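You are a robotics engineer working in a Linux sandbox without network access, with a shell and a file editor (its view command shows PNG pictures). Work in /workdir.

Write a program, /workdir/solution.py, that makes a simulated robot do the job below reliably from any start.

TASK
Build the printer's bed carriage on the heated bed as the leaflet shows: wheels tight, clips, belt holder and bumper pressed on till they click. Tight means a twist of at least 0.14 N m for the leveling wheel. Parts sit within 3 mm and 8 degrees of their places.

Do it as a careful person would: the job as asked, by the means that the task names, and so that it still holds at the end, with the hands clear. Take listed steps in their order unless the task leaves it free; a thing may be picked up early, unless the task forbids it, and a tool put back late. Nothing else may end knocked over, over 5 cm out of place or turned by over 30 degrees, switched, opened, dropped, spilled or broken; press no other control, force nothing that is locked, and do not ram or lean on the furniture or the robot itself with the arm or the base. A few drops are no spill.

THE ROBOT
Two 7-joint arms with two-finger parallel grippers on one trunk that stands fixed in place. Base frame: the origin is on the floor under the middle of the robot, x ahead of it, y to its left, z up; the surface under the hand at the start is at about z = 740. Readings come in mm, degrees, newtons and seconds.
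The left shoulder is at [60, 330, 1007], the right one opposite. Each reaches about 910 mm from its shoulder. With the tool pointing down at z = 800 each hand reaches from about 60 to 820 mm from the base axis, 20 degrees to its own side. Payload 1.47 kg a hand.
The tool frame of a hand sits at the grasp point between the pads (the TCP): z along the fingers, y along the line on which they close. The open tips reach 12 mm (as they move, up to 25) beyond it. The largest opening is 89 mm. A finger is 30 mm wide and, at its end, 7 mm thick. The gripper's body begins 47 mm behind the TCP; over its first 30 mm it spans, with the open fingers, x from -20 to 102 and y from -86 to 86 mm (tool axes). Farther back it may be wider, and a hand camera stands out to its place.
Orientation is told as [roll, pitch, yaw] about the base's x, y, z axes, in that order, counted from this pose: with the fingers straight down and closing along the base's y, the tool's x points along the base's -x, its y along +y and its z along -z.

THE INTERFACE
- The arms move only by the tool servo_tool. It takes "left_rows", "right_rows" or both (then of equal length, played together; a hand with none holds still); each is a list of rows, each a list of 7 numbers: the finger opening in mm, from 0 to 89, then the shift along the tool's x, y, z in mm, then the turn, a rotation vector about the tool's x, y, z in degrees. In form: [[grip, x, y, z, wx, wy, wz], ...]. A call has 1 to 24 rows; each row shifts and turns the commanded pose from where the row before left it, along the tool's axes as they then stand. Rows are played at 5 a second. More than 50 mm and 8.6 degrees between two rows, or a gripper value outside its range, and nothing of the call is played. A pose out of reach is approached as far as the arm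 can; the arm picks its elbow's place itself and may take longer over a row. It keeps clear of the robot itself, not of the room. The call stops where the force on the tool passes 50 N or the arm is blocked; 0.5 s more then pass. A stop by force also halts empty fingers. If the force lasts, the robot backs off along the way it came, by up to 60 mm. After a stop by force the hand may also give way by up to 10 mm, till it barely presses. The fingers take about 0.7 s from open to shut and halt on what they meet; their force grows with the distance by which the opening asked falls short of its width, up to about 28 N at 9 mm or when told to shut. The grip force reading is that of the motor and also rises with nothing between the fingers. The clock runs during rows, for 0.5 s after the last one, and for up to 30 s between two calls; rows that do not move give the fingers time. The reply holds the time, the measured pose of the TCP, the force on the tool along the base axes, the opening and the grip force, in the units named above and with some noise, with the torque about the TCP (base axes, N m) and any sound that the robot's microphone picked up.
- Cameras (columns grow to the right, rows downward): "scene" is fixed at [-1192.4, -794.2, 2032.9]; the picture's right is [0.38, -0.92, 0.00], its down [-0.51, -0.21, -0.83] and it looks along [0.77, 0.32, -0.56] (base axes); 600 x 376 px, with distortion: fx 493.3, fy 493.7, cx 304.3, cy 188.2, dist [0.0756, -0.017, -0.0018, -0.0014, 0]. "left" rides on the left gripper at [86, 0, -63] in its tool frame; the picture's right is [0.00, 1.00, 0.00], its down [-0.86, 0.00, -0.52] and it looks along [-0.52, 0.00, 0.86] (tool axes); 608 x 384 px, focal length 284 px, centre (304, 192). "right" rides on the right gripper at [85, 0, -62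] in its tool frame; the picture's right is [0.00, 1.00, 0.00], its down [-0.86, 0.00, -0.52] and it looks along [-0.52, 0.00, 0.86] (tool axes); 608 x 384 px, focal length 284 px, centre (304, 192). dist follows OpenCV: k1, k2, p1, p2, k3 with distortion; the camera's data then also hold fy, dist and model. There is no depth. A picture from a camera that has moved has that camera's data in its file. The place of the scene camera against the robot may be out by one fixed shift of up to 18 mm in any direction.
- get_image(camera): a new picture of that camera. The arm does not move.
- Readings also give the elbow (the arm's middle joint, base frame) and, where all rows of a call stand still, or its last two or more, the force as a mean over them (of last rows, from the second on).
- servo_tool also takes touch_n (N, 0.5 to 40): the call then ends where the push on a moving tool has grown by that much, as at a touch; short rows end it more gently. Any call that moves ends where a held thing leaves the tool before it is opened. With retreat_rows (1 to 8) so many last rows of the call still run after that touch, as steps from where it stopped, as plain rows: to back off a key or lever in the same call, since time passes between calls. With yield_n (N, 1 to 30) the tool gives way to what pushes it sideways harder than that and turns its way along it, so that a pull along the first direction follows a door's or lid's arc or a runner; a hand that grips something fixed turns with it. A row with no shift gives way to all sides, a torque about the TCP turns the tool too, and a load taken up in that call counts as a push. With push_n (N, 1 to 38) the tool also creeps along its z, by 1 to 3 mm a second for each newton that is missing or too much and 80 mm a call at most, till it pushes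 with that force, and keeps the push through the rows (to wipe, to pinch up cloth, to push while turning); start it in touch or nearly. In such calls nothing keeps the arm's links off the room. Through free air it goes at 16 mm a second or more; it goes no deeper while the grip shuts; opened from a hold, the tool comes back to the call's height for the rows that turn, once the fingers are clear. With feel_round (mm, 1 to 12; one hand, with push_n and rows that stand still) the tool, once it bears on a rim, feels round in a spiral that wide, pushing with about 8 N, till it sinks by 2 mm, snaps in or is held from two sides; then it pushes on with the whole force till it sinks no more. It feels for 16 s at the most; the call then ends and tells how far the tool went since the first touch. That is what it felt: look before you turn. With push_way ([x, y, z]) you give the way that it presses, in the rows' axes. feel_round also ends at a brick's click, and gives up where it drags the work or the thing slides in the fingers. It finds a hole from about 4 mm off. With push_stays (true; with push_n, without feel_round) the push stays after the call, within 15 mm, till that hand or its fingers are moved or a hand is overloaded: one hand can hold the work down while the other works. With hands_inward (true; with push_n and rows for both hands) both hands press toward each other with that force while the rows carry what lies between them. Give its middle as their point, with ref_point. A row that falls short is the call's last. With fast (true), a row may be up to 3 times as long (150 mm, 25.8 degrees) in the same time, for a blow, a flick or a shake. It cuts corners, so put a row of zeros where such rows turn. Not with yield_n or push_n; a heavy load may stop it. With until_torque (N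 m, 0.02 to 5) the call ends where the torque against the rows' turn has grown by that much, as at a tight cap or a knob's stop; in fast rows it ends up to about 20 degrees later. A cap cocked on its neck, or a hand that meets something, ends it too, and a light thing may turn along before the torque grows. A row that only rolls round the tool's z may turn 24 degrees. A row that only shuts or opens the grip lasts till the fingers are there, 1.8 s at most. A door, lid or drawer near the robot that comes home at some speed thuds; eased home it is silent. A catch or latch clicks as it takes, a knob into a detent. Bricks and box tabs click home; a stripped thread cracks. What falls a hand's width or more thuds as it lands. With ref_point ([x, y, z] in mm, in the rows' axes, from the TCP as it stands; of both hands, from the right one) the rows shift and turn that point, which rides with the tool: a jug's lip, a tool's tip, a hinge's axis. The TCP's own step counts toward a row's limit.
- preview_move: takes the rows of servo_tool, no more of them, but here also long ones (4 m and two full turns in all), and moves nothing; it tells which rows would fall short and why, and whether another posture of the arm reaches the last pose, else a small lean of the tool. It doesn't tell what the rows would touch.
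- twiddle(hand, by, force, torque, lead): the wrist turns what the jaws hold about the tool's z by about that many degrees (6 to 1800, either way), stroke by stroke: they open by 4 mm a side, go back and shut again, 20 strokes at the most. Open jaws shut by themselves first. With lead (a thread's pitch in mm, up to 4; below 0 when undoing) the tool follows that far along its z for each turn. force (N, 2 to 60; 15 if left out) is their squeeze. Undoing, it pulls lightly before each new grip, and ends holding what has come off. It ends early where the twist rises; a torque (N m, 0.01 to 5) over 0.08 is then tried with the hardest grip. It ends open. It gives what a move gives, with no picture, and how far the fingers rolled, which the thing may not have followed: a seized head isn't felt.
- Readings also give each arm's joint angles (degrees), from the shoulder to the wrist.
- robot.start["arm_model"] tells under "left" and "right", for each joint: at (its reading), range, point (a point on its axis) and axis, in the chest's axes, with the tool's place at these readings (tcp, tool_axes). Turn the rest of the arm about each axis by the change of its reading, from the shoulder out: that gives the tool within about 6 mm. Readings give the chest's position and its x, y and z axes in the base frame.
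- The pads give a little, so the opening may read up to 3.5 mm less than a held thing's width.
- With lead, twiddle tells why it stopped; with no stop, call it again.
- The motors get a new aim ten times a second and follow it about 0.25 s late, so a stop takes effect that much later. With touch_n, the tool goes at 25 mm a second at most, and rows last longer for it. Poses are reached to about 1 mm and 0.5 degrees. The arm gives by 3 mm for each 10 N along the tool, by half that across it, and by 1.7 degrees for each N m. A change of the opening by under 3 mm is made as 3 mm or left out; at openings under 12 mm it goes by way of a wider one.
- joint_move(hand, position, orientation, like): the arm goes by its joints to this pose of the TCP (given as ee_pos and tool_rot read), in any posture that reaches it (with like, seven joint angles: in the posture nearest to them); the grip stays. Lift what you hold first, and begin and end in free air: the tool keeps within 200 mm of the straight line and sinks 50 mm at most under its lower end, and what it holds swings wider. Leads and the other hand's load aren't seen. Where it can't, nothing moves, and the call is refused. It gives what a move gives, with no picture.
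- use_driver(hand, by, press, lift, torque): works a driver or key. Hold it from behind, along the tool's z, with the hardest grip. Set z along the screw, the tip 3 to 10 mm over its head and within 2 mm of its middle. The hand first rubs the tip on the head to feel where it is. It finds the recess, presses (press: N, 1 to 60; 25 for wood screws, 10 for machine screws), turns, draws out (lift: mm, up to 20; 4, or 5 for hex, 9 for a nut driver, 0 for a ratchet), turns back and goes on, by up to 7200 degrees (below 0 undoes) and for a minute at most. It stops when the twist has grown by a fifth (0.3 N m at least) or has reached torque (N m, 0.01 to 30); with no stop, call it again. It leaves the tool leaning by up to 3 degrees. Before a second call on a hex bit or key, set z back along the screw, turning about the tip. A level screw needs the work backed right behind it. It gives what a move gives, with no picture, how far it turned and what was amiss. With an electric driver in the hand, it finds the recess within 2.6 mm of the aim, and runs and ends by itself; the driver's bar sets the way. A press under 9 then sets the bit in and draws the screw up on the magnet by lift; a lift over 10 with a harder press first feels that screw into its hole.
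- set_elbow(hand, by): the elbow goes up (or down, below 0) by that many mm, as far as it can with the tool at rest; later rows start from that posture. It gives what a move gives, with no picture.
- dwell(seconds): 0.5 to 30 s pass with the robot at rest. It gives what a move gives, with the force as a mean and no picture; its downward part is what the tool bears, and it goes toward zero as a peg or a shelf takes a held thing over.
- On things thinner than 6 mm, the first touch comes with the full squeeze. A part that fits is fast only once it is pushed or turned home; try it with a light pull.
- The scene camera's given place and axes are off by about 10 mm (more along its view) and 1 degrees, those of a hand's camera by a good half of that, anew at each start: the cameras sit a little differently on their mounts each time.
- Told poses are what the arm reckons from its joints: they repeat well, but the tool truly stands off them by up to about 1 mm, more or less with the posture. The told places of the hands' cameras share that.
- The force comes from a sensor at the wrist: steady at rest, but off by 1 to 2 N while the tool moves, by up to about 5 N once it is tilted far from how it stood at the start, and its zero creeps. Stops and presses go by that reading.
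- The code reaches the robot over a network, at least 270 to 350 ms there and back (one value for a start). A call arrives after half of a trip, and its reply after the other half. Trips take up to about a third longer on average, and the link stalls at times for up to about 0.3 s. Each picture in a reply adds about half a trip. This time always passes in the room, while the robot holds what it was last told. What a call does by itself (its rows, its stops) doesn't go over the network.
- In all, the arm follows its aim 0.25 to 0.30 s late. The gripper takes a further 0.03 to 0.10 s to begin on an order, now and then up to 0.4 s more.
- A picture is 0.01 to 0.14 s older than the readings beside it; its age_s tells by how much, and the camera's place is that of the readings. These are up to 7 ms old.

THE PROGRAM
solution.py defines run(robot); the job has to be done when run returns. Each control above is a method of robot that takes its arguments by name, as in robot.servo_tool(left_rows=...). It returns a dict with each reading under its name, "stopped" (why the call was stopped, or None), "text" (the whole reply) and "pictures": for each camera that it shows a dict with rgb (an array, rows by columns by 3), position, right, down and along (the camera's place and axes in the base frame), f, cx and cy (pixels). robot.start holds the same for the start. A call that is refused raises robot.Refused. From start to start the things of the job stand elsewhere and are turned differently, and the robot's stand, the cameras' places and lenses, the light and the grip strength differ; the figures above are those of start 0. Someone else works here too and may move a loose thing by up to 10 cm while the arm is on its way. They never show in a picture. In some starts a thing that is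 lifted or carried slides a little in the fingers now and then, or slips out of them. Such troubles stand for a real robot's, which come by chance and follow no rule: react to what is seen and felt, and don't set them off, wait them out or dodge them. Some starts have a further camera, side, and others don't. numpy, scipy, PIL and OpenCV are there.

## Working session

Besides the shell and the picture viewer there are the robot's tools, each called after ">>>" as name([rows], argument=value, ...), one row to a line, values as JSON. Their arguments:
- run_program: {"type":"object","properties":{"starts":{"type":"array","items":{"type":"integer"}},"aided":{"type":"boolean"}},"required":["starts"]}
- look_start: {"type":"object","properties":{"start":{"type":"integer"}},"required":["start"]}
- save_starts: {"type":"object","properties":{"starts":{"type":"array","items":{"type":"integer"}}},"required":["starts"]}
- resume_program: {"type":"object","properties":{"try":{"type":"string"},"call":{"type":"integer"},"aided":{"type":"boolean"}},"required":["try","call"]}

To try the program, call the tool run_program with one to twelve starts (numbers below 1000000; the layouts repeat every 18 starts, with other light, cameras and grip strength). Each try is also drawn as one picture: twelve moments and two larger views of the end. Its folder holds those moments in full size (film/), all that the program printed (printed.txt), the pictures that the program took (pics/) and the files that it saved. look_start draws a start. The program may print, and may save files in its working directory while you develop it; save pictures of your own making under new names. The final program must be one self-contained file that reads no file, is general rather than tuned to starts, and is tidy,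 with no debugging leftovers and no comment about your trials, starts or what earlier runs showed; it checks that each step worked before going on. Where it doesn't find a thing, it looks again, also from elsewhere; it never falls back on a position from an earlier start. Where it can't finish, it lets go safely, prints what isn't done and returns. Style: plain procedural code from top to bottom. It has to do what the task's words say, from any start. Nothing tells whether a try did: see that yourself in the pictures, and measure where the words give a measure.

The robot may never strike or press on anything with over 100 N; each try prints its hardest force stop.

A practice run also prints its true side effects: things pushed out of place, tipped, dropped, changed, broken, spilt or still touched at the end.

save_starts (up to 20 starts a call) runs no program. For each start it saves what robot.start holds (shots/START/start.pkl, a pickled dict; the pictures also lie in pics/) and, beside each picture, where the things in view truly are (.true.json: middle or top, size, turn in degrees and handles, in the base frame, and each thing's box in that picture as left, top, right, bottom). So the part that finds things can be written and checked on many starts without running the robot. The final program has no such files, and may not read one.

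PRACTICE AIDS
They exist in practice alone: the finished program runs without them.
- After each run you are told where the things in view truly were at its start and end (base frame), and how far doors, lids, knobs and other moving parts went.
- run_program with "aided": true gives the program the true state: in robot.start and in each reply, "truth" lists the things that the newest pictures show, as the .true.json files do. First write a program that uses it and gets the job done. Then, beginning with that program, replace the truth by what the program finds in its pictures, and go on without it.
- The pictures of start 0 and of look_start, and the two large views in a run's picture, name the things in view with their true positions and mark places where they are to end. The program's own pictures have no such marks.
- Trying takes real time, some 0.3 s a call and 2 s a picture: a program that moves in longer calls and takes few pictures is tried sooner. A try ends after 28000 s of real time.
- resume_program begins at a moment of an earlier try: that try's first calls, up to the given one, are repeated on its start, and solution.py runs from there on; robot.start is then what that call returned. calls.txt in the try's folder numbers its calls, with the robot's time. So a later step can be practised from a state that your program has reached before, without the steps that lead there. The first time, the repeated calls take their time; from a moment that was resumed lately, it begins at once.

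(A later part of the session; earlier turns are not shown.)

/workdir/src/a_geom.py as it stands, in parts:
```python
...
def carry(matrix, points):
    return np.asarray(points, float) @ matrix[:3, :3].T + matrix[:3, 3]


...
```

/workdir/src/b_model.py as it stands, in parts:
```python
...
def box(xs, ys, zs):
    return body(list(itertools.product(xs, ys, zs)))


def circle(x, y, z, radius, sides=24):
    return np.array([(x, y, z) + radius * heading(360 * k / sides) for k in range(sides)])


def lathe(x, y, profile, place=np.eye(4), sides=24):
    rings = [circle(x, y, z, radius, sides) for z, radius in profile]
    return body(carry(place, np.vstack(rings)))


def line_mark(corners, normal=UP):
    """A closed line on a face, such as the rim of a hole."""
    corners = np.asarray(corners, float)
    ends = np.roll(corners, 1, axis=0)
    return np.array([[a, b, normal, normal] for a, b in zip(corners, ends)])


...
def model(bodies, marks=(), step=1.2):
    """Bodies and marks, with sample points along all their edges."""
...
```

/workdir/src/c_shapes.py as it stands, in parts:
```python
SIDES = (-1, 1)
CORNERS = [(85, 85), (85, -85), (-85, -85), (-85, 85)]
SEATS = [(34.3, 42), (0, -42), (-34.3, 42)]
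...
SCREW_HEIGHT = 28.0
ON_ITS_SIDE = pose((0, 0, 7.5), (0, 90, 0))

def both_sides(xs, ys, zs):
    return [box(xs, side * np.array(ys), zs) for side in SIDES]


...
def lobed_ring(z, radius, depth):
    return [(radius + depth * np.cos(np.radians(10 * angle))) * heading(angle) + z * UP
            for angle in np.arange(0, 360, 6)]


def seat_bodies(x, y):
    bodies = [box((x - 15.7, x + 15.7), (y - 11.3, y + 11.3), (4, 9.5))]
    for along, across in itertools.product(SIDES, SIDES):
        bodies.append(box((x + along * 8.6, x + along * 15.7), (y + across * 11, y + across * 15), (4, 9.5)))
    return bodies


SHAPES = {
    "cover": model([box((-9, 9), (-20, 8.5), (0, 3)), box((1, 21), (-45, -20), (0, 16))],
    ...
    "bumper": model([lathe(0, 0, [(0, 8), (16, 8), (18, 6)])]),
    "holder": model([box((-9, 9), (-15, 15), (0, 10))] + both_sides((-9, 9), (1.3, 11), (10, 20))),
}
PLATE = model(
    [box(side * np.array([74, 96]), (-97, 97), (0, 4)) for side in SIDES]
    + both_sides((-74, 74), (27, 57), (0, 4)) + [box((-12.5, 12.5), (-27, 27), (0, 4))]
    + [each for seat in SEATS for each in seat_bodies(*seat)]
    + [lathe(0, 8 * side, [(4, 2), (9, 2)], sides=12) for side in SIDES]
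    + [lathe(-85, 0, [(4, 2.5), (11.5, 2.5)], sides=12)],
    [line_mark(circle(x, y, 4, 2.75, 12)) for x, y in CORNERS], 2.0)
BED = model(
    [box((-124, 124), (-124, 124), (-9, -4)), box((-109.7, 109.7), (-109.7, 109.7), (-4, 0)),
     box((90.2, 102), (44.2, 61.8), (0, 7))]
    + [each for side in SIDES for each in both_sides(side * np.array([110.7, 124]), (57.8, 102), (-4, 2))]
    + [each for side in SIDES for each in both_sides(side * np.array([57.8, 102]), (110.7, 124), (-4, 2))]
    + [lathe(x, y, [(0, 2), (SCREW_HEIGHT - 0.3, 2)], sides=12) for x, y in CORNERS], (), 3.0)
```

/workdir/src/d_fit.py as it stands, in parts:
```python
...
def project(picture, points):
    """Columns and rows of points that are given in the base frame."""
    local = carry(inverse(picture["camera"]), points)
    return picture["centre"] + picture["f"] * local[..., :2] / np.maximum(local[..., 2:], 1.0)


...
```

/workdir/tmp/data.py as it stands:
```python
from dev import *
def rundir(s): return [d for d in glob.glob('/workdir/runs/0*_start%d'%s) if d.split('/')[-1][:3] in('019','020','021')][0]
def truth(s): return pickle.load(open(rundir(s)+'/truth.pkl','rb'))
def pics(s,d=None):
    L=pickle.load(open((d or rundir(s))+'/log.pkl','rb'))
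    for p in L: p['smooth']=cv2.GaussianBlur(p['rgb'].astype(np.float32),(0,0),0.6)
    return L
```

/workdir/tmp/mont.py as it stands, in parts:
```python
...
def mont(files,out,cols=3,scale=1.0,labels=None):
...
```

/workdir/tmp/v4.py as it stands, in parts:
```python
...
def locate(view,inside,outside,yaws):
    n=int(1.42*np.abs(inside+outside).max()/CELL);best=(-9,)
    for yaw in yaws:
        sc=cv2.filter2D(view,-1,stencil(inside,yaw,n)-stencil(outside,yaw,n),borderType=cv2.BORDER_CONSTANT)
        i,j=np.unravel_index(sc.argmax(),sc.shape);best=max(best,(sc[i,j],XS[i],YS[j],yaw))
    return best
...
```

View /workdir/tmp/a.png

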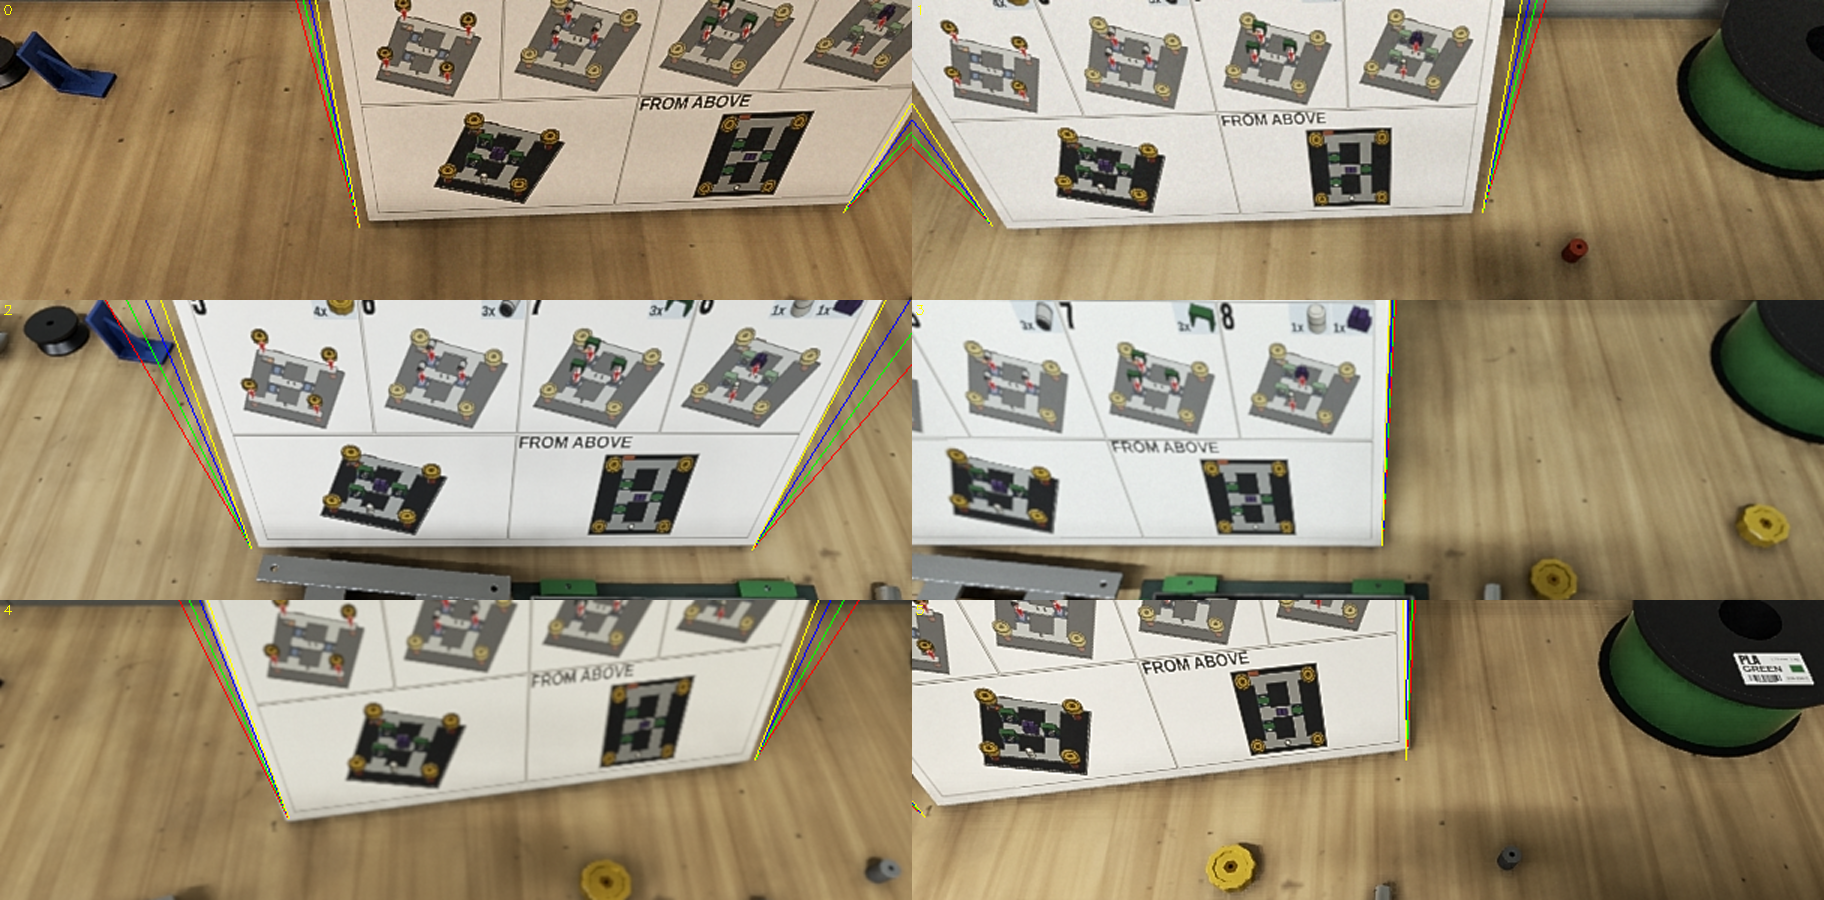

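>>> run_program(starts=[0])

```text
start 0: the program ran to its end; ended at 72 s after 32 calls; force stops 0; side effects: none; picture: runs/022_start0/film.png
truly, at the start (base frame, mm): terminal cover middle [263.0, -34.0, 748.0], turned -152.0 degrees; short spacer middle [501.0, -194.0, 747.0], turned -107.0 degrees; tall spacer middle [427.0, -281.0, 749.0], turned -71.0 degrees; tall spacer middle [644.0, -305.0, 749.0], turned 82.0 degrees; carriage plate middle [410.0, 240.0, 770.0], turned -92.0 degrees; linear bearing middle [285.0, -374.0, 747.0], turned 37.0 degrees; linear bearing middle [584.0, -239.0, 747.0], turned -135.0 degrees; leveling wheel middle [539.0, -310.0, 747.0], turned 106.0 degrees; leveling wheel middle [392.0, -393.0, 747.0], turned 126.0 degrees; leveling wheel middle [527.0, -381.0, 747.0], turned 21.0 degrees; leveling wheel middle [405.0, -501.0, 747.0], turned -169.0 degrees; bearing clip middle [270.0, 158.0, 748.0], turned -13.0 degrees; bearing clip middle [279.0, -108.0, 748.0], turned 129.0 degrees; bearing clip middle [519.0, -257.0, 748.0], turned -179.0 degrees; end bumper middle [264.0, 46.0, 749.0], turned 84.0 degrees; heated bed middle [442.0, 0.0, 761.0], turned -90.0 degrees
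truly, at the end (base frame, mm): terminal cover middle [263.0, -34.0, 748.0], turned -152.0 degrees; short spacer middle [501.0, -194.0, 747.0], turned -107.0 degrees; tall spacer middle [427.0, -281.0, 749.0], turned -71.0 degrees; tall spacer middle [644.0, -305.0, 749.0], turned 82.0 degrees; carriage plate middle [410.0, 240.0, 770.0], turned -92.0 degrees; linear bearing middle [285.0, -374.0, 747.0], turned 37.0 degrees; linear bearing middle [584.0, -239.0, 747.0], turned -135.0 degrees; leveling wheel middle [539.0, -310.0, 747.0], turned 106.0 degrees; leveling wheel middle [392.0, -393.0, 747.0], turned 126.0 degrees; leveling wheel middle [527.0, -381.0, 747.0], turned 21.0 degrees; leveling wheel middle [405.0, -501.0, 747.0], turned -169.0 degrees; bearing clip middle [270.0, 158.0, 748.0], turned -13.0 degrees; bearing clip middle [519.0, -257.0, 748.0], turned -179.0 degrees; belt holder middle [406.0, 400.0, 750.0], turned 97.0 degrees; end bumper middle [264.0, 46.0, 749.0], turned 84.0 degrees; carriage rest middle [410.0, 240.0, 752.0], turned -92.0 degrees
True
 r [ 416.5  -60.9 1026.7] [-179.9, 62.0, 89.7] F [-0.6, 0.1, 0.5] T [-0.07, 0.04, -0.07] w 88.7 0.1 t 38.8 |
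```

```bash
cd /workdir/tmp && cat > v6.py <<'E'
from data import *
L=pics(0,'/workdir/runs/022_start0');ims=[]
for i in (0,1,2,6,7,8,4,5):
    p=L[i];T=p['other'];im=cv2.resize(np.clip(255*(p['rgb'][:,:,::-1]/255.)**0.6,0,255).astype('u1'),None,fx=2,fy=2,interpolation=cv2.INTER_CUBIC)
    def ln(a,b,c):
        u=(project(p,carry(T,[a,b]))*2+.5).astype(int);cv2.line(im,tuple(u[0].tolist()),tuple(u[1].tolist()),c,1)
    e=np.array([1,0,0]) if abs(T[0,0])>.8 else np.array([0,1,0])
    if i not in(4,5):
      for z in range(-260,41,20): ln(e*-120+[0,0,z],e*120+[0,0,z],(0,255,255) if z%100 else (0,0,255))
      for x in range(-120,121,20): ln(e*x+[0,0,-260],e*x+[0,0,40],(0,255,255) if x%100 else (0,0,255))
    ims.append(im[20:700,360:860])
mont(ims,'a.png',4,1)
E
python v6.py
```

```text
(no output)
```

View /workdir/tmp/a.png

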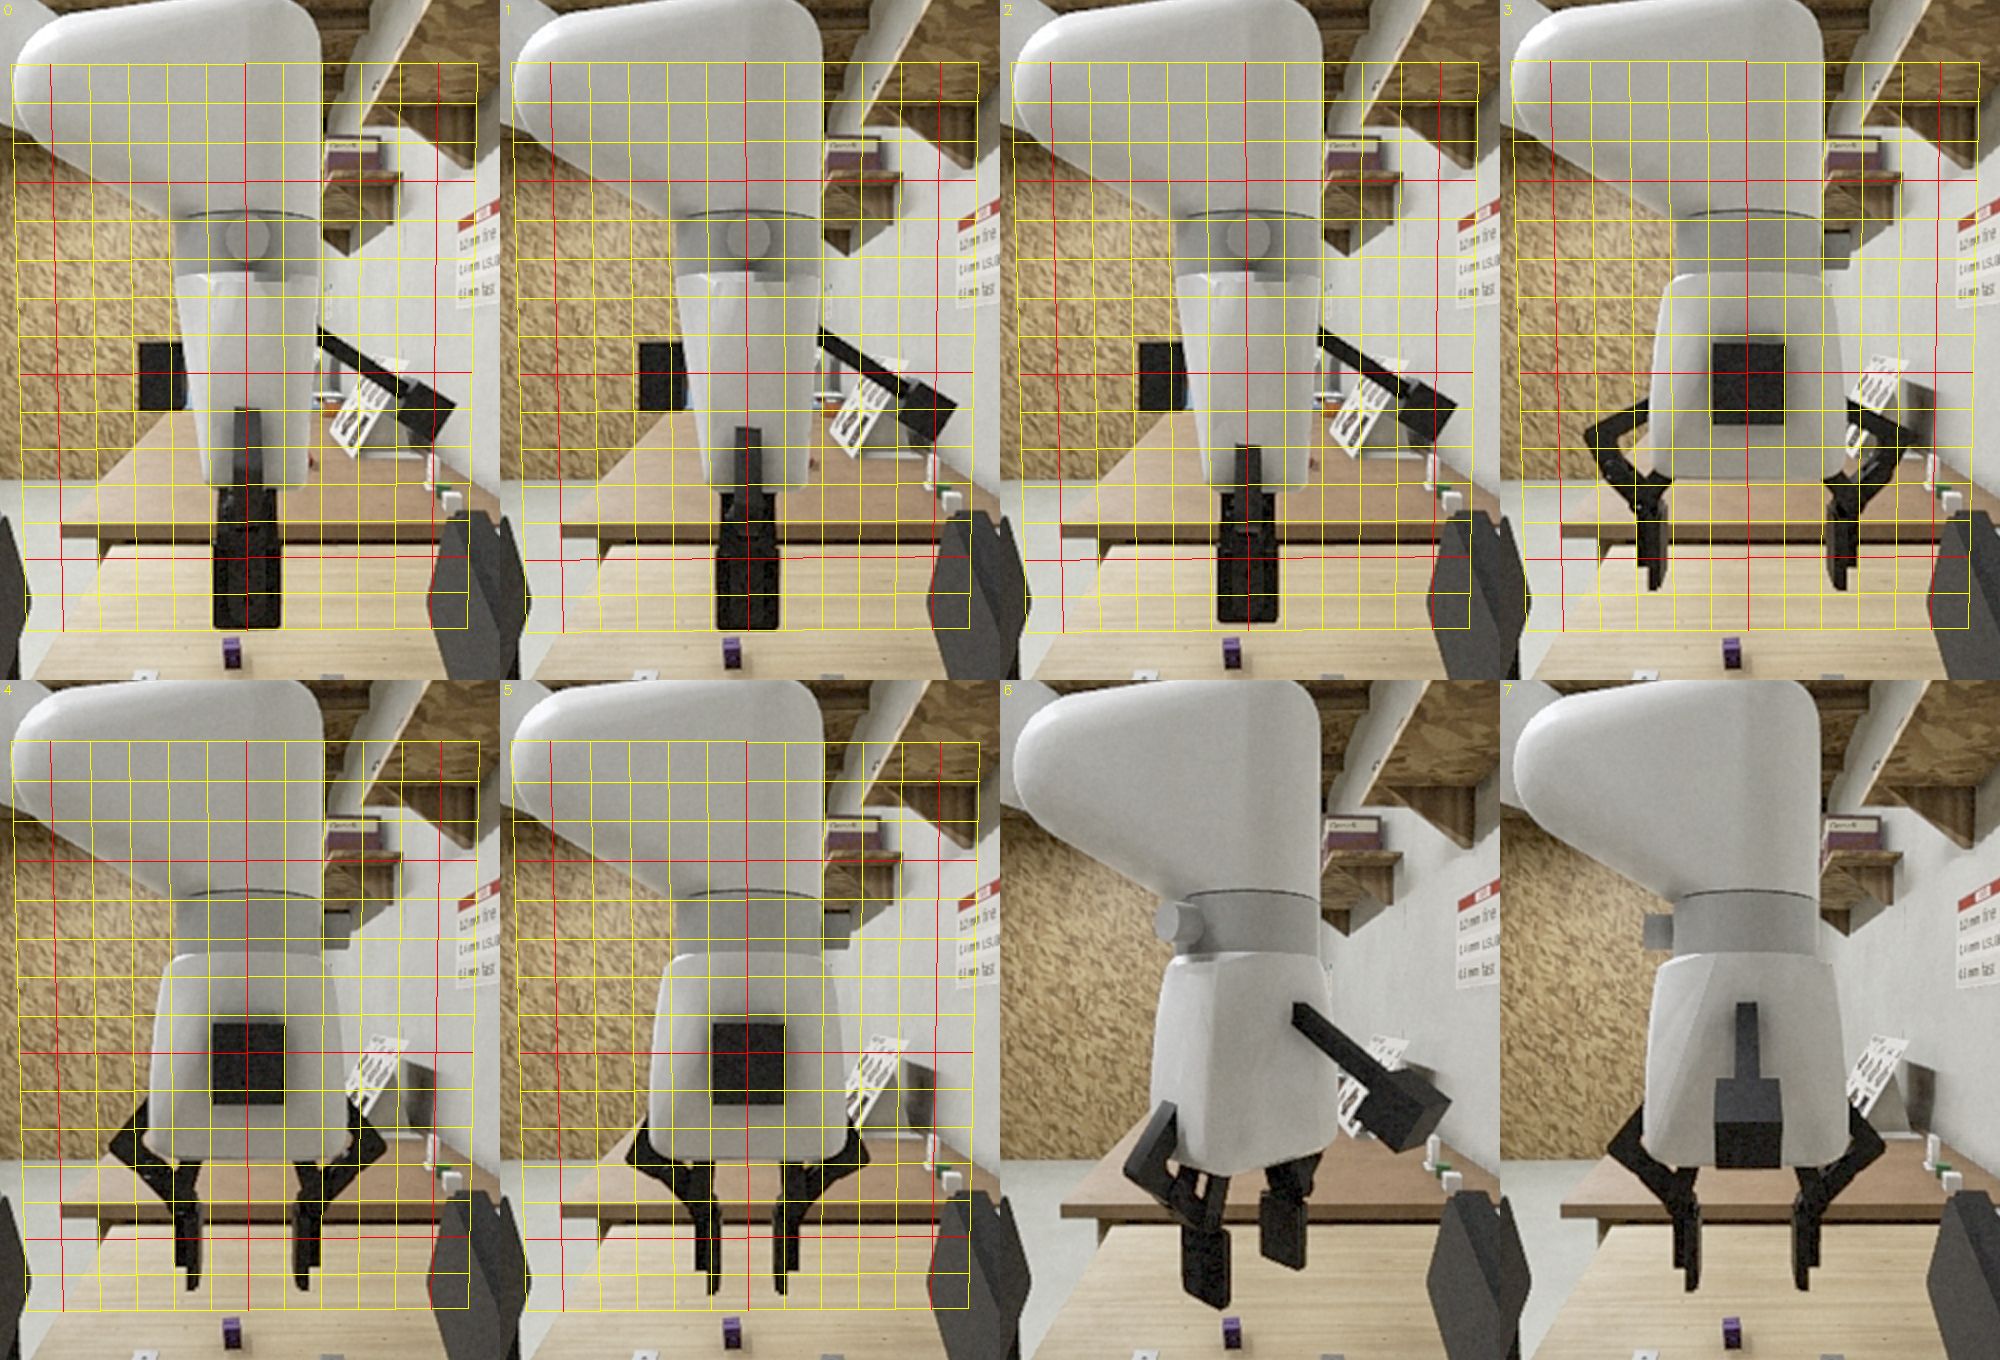

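```bash
cd /workdir
python - <<'E'
import re
s=open('/workdir/src/c_shapes.py').read()
s=re.sub(r'def lobed_ring.*?\n\n\n','',s,flags=re.S)
s=s.replace('''    "holder": model([box((-9, 9), (-15, 15), (0, 10))] + both_sides((-9, 9), (1.3, 11), (10, 20))),
}
PLATE = model(
    [box(side * np.array([74, 96]), (-97, 97), (0, 4)) for side in SIDES]
    + both_sides((-74, 74), (27, 57), (0, 4)) + [box((-12.5, 12.5), (-27, 27), (0, 4))]
    + [each for seat in SEATS for each in seat_bodies(*seat)]
    + [lathe(0, 8 * side, [(4, 2), (9, 2)], sides=12) for side in SIDES]
    + [lathe(-85, 0, [(4, 2.5), (11.5, 2.5)], sides=12)],
    [line_mark(circle(x, y, 4, 2.75, 12)) for x, y in CORNERS], 2.0)
BED = model(
    [box((-124, 124), (-124, 124), (-9, -4)), box((-109.7, 109.7), (-109.7, 109.7), (-4, 0)),
     box((90.2, 102), (44.2, 61.8), (0, 7))]
    + [each for side in SIDES for each in both_sides(side * np.array([110.7, 124]), (57.8, 102), (-4, 2))]
    + [each for side in SIDES for each in both_sides(side * np.array([57.8, 102]), (110.7, 124), (-4, 2))]
    + [lathe(x, y, [(0, 2), (SCREW_HEIGHT - 0.3, 2)], sides=12) for x, y in CORNERS], (), 3.0)
''','''    "holder": model([box((-9, 9), (-15, 15), (0, 10))] + both_sides((-9, 9), (1.3, 11), (10, 20))),
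    "plate": model(
        [box(side * np.array([74, 96]), (-97, 97), (0, 4)) for side in SIDES]
        + both_sides((-74, 74), (27, 57), (0, 4)) + [box((-12.5, 12.5), (-27, 27), (0, 4))]
        + [each for seat in SEATS for each in seat_bodies(*seat)]
        + [lathe(0, 8 * side, [(4, 2), (9, 2)], sides=12) for side in SIDES]
        + [lathe(-85, 0, [(4, 2.5), (11.5, 2.5)], sides=12)],
        [line_mark(circle(x, y, 4, 2.75, 12)) for x, y in CORNERS], 2.0),
    "bed": model(
        [box((-124, 124), (-124, 124), (-9, -4)), box((-109.7, 109.7), (-109.7, 109.7), (-4, 0)),
         box((90.2, 102), (44.2, 61.8), (0, 7))] + JIG_BLOCKS
        + [lathe(x, y, [(0, 2), (SCREW_HEIGHT - 0.3, 2)], sides=12) for x, y in CORNERS], (), 3.0),
    "rest": model([box(side * np.array([45, 66]), (-77, 77), (0, REST_HEIGHT)) for side in SIDES], (), 10.0),
    "rack": model([box((-22, 22), (-87, 87), (0, 8))], (), 10.0),
    "leaflet": model([box((0.65 * z - 15, 205), (-220, 220), (z - 15, z)) for z in range(15, 285, 15)], (), 200.0),
}
''')
s=s.replace('''ON_ITS_SIDE =''','''REST_HEIGHT = 24.0
ON_ITS_SIDE =''')
s=s.replace('''SHAPES = {''','''JIG_BLOCKS = [each for side in SIDES for xs, ys in itertools.permutations([(110.7, 124), (57.8, 102)])
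              for each in both_sides(side * np.array(xs), ys, (-4, 2))]
SHAPES = {''')
open('/workdir/src/c_shapes.py','w').write(s)
E
tail -50 src/c_shapes.py
```

```text
REST_HEIGHT = 24.0
ON_ITS_SIDE = pose((0, 0, 7.5), (0, 90, 0))


def both_sides(xs, ys, zs):
    return [box(xs, side * np.array(ys), zs) for side in SIDES]


def spacer_model(height):
    return model([lathe(0, 0, [(0, 8), (height, 8)])],
                 [line_mark(circle(0, 0, height, 2.4, 12)), line_mark(circle(0, 0, 0, 2.4, 12), -UP)])


def seat_bodies(x, y):
    bodies = [box((x - 15.7, x + 15.7), (y - 11.3, y + 11.3), (4, 9.5))]
    for along, across in itertools.product(SIDES, SIDES):
        bodies.append(box((x + along * 8.6, x + along * 15.7), (y + across * 11, y + across * 15), (4, 9.5)))
    return bodies


JIG_BLOCKS = [each for side in SIDES for xs, ys in itertools.permutations([(110.7, 124), (57.8, 102)])
              for each in both_sides(side * np.array(xs), ys, (-4, 2))]
SHAPES = {
    "cover": model([box((-9, 9), (-20, 8.5), (0, 3)), box((1, 21), (-45, -20), (0, 16))],
                   [line_mark(circle(0, 0, 3, 2.5, 12))], 1.5),
    "short spacer": spacer_model(15),
    "tall spacer": spacer_model(18),
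    "wheel": model([lathe(0, 0, [(0, 18.8), (14, 18.8)], sides=40)],
                   [line_mark(circle(0, 0, 14, 2.0, 12))], 1.5),
    "bearing": model([lathe(0, 0, [(-12, 7.5), (12, 7.5)], ON_ITS_SIDE)],
                     [line_mark(carry(ON_ITS_SIDE, circle(0, 0, 12 * end, 5.8, 16)), end * heading(0))
                      for end in SIDES]),
    "clip": model([box((-8, 8), (-15, 15), (18.5, 22))] + both_sides((-8, 8), (12, 15), (0, 18.5))),
    "bumper": model([lathe(0, 0, [(0, 8), (16, 8), (18, 6)])]),
    "holder": model([box((-9, 9), (-15, 15), (0, 10))] + both_sides((-9, 9), (1.3, 11), (10, 20))),
    "plate": model(
        [box(side * np.array([74, 96]), (-97, 97), (0, 4)) for side in SIDES]
        + both_sides((-74, 74), (27, 57), (0, 4)) + [box((-12.5, 12.5), (-27, 27), (0, 4))]
        + [each for seat in SEATS for each in seat_bodies(*seat)]
        + [lathe(0, 8 * side, [(4, 2), (9, 2)], sides=12) for side in SIDES]
        + [lathe(-85, 0, [(4, 2.5), (11.5, 2.5)], sides=12)],
        [line_mark(circle(x, y, 4, 2.75, 12)) for x, y in CORNERS], 2.0),
    "bed": model(
        [box((-124, 124), (-124, 124), (-9, -4)), box((-109.7, 109.7), (-109.7, 109.7), (-4, 0)),
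         box((90.2, 102), (44.2, 61.8), (0, 7))] + JIG_BLOCKS
        + [lathe(x, y, [(0, 2), (SCREW_HEIGHT - 0.3, 2)], sides=12) for x, y in CORNERS], (), 3.0),
    "rest": model([box(side * np.array([45, 66]), (-77, 77), (0, REST_HEIGHT)) for side in SIDES], (), 10.0),
    "rack": model([box((-22, 22), (-87, 87), (0, 8))], (), 10.0),
    "leaflet": model([box((0.65 * z - 15, 205), (-220, 220), (z - 15, z)) for z in range(15, 285, 15)], (), 200.0),
}
```

```bash
cd /workdir/tmp && python - <<'E'
from data import *
L=pics(0,'/workdir/runs/014_start0')
print([p['tag'] for p in L])
import os
for d in ('011','016','017','018'):
    print(d,[p['tag'] for p in pics(0,'/workdir/runs/%s_start0'%d)])
E
cat /workdir/runs/017_start0/printed.txt | cut -c1-250 | head -60; tail -30 /workdir/runs/017_start0/solution.py
```

```text
['cover table', 'cover held', 'cover above', 'cover in', 'cover done', 'tall spacer table', 'tall spacer held', 'tall spacer above', 'tall spacer in', 'tall spacer done', 'tall spacer table', 'tall spacer held', 'tall spacer above', 'tall spacer in', 'tall spacer done', 'tall spacer table', 'tall spacer held', 'tall spacer above', 'tall spacer in', 'tall spacer done', 'short spacer table', 'short spacer held', 'short spacer above', 'short spacer in', 'short spacer done', 'plate table', 'plate held', 'plate above', 'plate in', 'plate done', 'wheel table', 'wheel held', 'wheel above', 'wheel in']
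011 ['spacer table', 'spacer held', 'above', 'above', 'above', 'above', 'above', 'above', 'above']
016 ['bearing table', 'bearing held', 'bearing above', 'bearing in', 'bearing done', 'bearing table', 'bearing held', 'bearing above', 'bearing in', 'bearing done', 'bearing table', 'bearing held', 'bearing above', 'bearing in', 'bearing done', 'clip table', 'clip held', 'clip above', 'clip in', 'clip pushed', 'clip done', 'clip table', 'clip held', 'clip above', 'clip in', 'clip pushed', 'clip done']
017 ['bumper table', 'bumper held', 'bumper above', 'bumper in', 'bumper done', 'holder table', 'holder held', 'holder above', 'holder in', 'holder done']
018 ['bumper table', 'bumper held', 'bumper above', 'bumper in', 'bumper done', 'holder table', 'holder held', 'holder above', 'holder in', 'holder done']
open r [355.9 -85.8 801. ] [0.3, 0.6, -160.3] F [0.0, -0.1, -0.2] T [0.01, 0.01, 0.01] w 49.6 0.0 t 325.0 |
back r [351.1 -88.5 797.8] [-0.1, -0.5, -59.9] F [0.2, 0.1, -0.4] T [0.04, -0.02, 0.02] w 50.0 0.4 t 327.1 |
   truth [([356.0, -86.0, 781.0], 159.0, 0)]
stroke r [355.8 -86.8 800.7] [-0.5, 0.3, 99.7] F [8.7, 3.0, 0.2] T [0.08, -0.16, 0.0] w 38.1 27.7 t 331.0 |
   truth [([356.0, -86.0, 782.0], -38.0, 1)]
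   truth [([356.0, -85.0, 781.0], -34.0, 0)]
stroke r [355.9 -84.6 798.7] [-0.2, 0.1, 100.2] F [12.6, 7.8, -0.3] T [0.09, -0.03, 0.06] w 38.8 28.2 t 339.0 |
   truth [([356.0, -86.0, 781.0], 127.0, 0)]
   truth [([356.0, -86.0, 781.0], -172.0, 0)]
stroke r [355.9 -84.3 798.6] [-0.1, 0.4, 100.2] F [9.6, 10.6, -0.3] T [-0.04, 0.21, 0.04] w 37.6 27.9 t 347.5 |
   truth [([356.0, -86.0, 780.0], -7.0, 0)]
   truth [([356.0, -86.0, 781.0], 55.0, 0)]
stroke r [356.  -84.7 798.8] [-0.3, -0.1, 99.9] F [11.8, 8.7, -0.3] T [0.21, 0.12, 0.01] w 38.4 28.0 t 355.3 |
   truth [([356.0, -86.0, 780.0], -145.0, 0)]
   truth [([356.0, -86.0, 780.0], -83.0, 0)]
stroke r [356.1 -84.4 798.6] [-0.1, 0.3, 100.2] F [11.6, 11.1, -1.4] T [-0.07, 0.08, 0.06] w 37.6 27.9 t 363.4 |
   truth [([356.0, -86.0, 780.0], 84.0, 0)]
   truth [([356.0, -86.0, 780.0], 132.0, 0)]
stroke r [356.2 -85.7 798.6] [-0.1, 0.3, 100.0] F [11.0, 7.5, -0.2] T [-0.08, 0.04, 0.05] w 37.6 27.7 t 371.5 |
   truth [([356.0, -86.0, 780.0], -66.0, 0)]
   truth [([356.0, -86.0, 780.0], -22.0, 0)]
stroke r [356.1 -85.3 798.6] [-0.2, 0.3, 100.0] F [11.0, 8.4, -0.4] T [-0.06, 0.16, 0.03] w 37.6 27.1 t 380.5 |
   truth [([356.0, -86.0, 779.0], 144.0, 0)]
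   truth [([356.0, -86.0, 779.0], -170.0, 0)]
stroke r [356.1 -85.9 798.5] [-0.2, 0.4, 100.0] F [10.6, 7.1, -0.3] T [-0.1, 0.14, 0.04] w 37.6 27.0 t 388.5 |
   truth [([356.0, -86.0, 779.0], -6.0, 0)]
   truth [([356.0, -86.0, 779.0], 40.0, 0)]
stroke r [356.3 -85.8 798.4] [-0.2, 0.3, 100.1] F [10.3, 6.1, -0.4] T [-0.01, -0.02, 0.02] w 37.6 27.8 t 396.4 |
   truth [([356.0, -86.0, 779.0], -156.0, 0)]
   truth [([356.0, -86.0, 779.0], -105.0, 0)]
stroke r [356.  -85.3 798.3] [-0.1, 0.1, 99.9] F [11.3, 8.5, -0.4] T [-0.01, 0.0, 0.05] w 37.6 27.7 t 404.4 |
   truth [([356.0, -86.0, 778.0], 55.0, 0)]
   truth [([356.0, -86.0, 779.0], 92.0, 0)]
stroke r [351.2 -84.2 799.1] [-0.1, 0.5, 163.2] F [-0.2, 2.9, -0.4] T [0.04, 0.07, 0.09] w 38.1 26.4 t 412.5 | stopped in row 9 (right hand): the torque grew by the amount asked; the commanded pose is now the measured one
   truth [([356.0, -86.0, 778.0], -26.0, 0)]
[20.8, 1.6, 19.4, 147.4, -1.8, 30.7, 58.5]
more r [351.2 -84.1 799.1] [-0.1, 0.6, 163.0] F [-0.4, 0.9, -0.4] T [-0.01, -0.03, -0.01] w 38.1 26.3 t 414.1 | stopped in row 2 (right hand): the torque grew by the amount asked; the commanded pose is now the measured one
more r [351.3 -84.  799.1] [-0.1, 0.6, 162.2] F [-0.5, 0.8, -0.3] T [-0.01, -0.04, -0.2] w 38.1 27.1 t 415.4 | stopped in row 3 (right hand): the torque grew by the amount asked; the commanded pose is now the measured one
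more r [351.3 -84.  799.1] [0.1, 0.5, 161.9] F [-0.1, 0.4, -0.3] T [-0.03, -0.03, -0.01] w 38.1 27.2 t 416.7 | stopped in row 3 (right hand): the torque grew by the amount asked; the commanded pose is now the measured one
more r [351.3 -83.9 799.1] [0.1, 0.5, 161.3] F [-0.6, 0.9, -0.2] T [-0.04, -0.08, -0.15] w 38.1 27.1 t 418.0 | stopped in row 3 (right hand): the torque grew by the amount asked; the commanded pose is now the measured one
more r [351.3 -83.9 799.1] [0.1, 0.5, 160.8] F [-0.5, 0.6, -0.4] T [-0.03, -0.04, -0.1] w 38.1 27.3 t 419.4 | stopped in row 3 (right hand): the torque grew by the amount asked; the commanded pose is now the measured one
more r [351.4 -83.8 799.1] [0.1, 0.5, 160.1] F [-0.4, 0.2, -0.4] T [0.02, -0.04, -0.15] w 38.1 27.2 t 420.6 | stopped in row 3 (right hand): the torque grew by the amount asked; the commanded pose is now the measured one
more r [351.4 -83.8 799.1] [0.1, 0.5, 159.7] F [-0.3, 0.2, 0.0] T [0.0, -0.03, -0.04] w 38.1 26.1 t 422.0 | stopped in row 3 (right hand): the torque grew by the amount asked; the commanded pose is now the measured one
more r [351.4 -83.7 799.1] [0.1, 0.5, 159.0] F [-0.4, 0.5, -0.3] T [0.01, -0.05, -0.16] w 38.1 26.9 t 423.3 | stopped in row 3 (right hand): the torque grew by the amount asked; the commanded pose is now the measured one
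   truth [([356.0, -86.0, 778.0], -31.0, 0)]
bumper seen [264.05  45.66 740.01] 0.0 0.88
grip l [264.5  45.5 769.3] [0.0, 0.0, 140.0] F [-0.5, 0.1, 0.6] T [0.0, -0.06, 0.0] w 16.0 28.1 t 451.9 |
held [-0.44  0.17 29.29] [-0.13 -0.15 29.24] [0.65 0.98 0.  ] 0.94
bumper above [-0.27  0.46 10.04] [-0.07 -0.11  0.1 ] 0.97
bumper in l [356.   -0.7 801.8] [-0.2, 1.2, 140.1] F [-0.6, 0.0, 1.4] T [0.02, -0.08, 0.0] w 16.0 27.6 t 463.4 | stopped in row 13 (left hand): the force on the tool changed by as much as was asked; the commanded pose now lies on the row's line, as f
   left [ 0.03 -0.52  1.57]
   truth [([357.0, -1.0, 781.0], 84.0, 1)]
feel l [354.9   2.2 801.4] [0.0, 1.8, 139.6] F [-1.6, -1.3, 8.8] T [-0.02, -0.11, 0.01] w 16.0 27.5 t 482.0 | the left tool went since the first touch: [-1.2, 3.2, 0.0]
[-0.91  2.1   1.17]
   truth [([356.0, 2.0, 781.0], 84.0, 1)]
   truth [([356.0, 2.0, 781.0], 83.0, 0)]
holder seen [406.06 399.6  740.07] 6.2 0.73
grip l [405.5 399.6 769.1] [-0.2, -0.2, -173.9] F [-0.7, 0.1, 0.6] T [-0.01, -0.11, 0.0] w 29.9 27.0 t 499.7 |
held [ 0.66  0.16 29.03] [ 0.81 -0.15 28.76] [-0.02 -2.81  0.15] 0.72
holder above [-0.29  0.21  7.32] [0.24 0.51 0.13] 0.64
def tr(h,name):
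    r=cell['robot'].get_image(camera=h);print('   truth',[ (t['centre'],t['yaw'],t['tilt']) for t in r['truth'] if name in t['name'] and t['centre'][2]>760])
def roll(h,by,g,dz=0,**kw):
    n=int(np.ceil(abs(by)/23));order('servo_tool',**{h+'_rows':[[g,0,0,0,0,0,0]]+[[g,0,0,dz/n,0,0,by/n]]*n},**kw)
def run(robot):
    init0(robot);h='right';cell['grip'][h]=0;bed=level(441.5,-.3,749);PL=bed@level(0,0,22)
    set_grip(h,50);say(h,'open')
    roll(h,-100,50);say(h,'back');tr(h,'wheel')
    for k in range(12):
        roll(h,200,0,until_torque=0.2);st=cell['reply']['stopped'];say(h,'stroke');tr(h,'wheel')
        if st: break
        roll(h,-200,50);tr(h,'wheel')
    print(reading(h,'joint angles'))
    if st:
      for t in(0.1,0.1,0.1,0.1,0.1,0.1,.1,.1):
        order('servo_tool',right_rows=[[0,0,0,0,0,0,1]]*20,until_torque=t);say(h,'more')
        if 'crack' in cell['reply']['text']: break
    cell['aim'][h]=tool(h);set_grip(h,50);move(h,raised(tool(h),40));tr(h,'wheel')
    park(h);h='left'
    H,H2=grab(h,level(264,46,740),hand_pose((0,0,29),-40),16,SHAPES['bumper'],'bumper')
    T=PL@level(-85,0,0)
    put(h,H2,T,8,SHAPES['bumper'],'bumper',push=4,feel=0);tr(h,'bumper')
    still(h,push_n=30,feel_round=4);say(h,'feel');print((tool(h)@H2)[:3,3]-T[:3,3]);tr(h,'bumper')
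    set_grip(h,30);move(h,raised(tool(h),50));pic(h,'bumper done');tr(h,'bumper')
    H,H2=grab(h,level(406,400,740,7),hand_pose((0,0,29),0),30,SHAPES['holder'],'holder',(2,2,.3,0,0,3))
    T=PL
    put(h,H2,T,6,SHAPES['holder'],'holder',push=4,feel=0);tr(h,'holder')
    still(h,push_n=30,feel_round=4);say(h,'feel');print((tool(h)@H2)[:3,3]-T[:3,3]);tr(h,'holder')
    set_grip(h,44);move(h,raised(tool(h),50));pic(h,'holder done');tr(h,'holder')
    dump()
```

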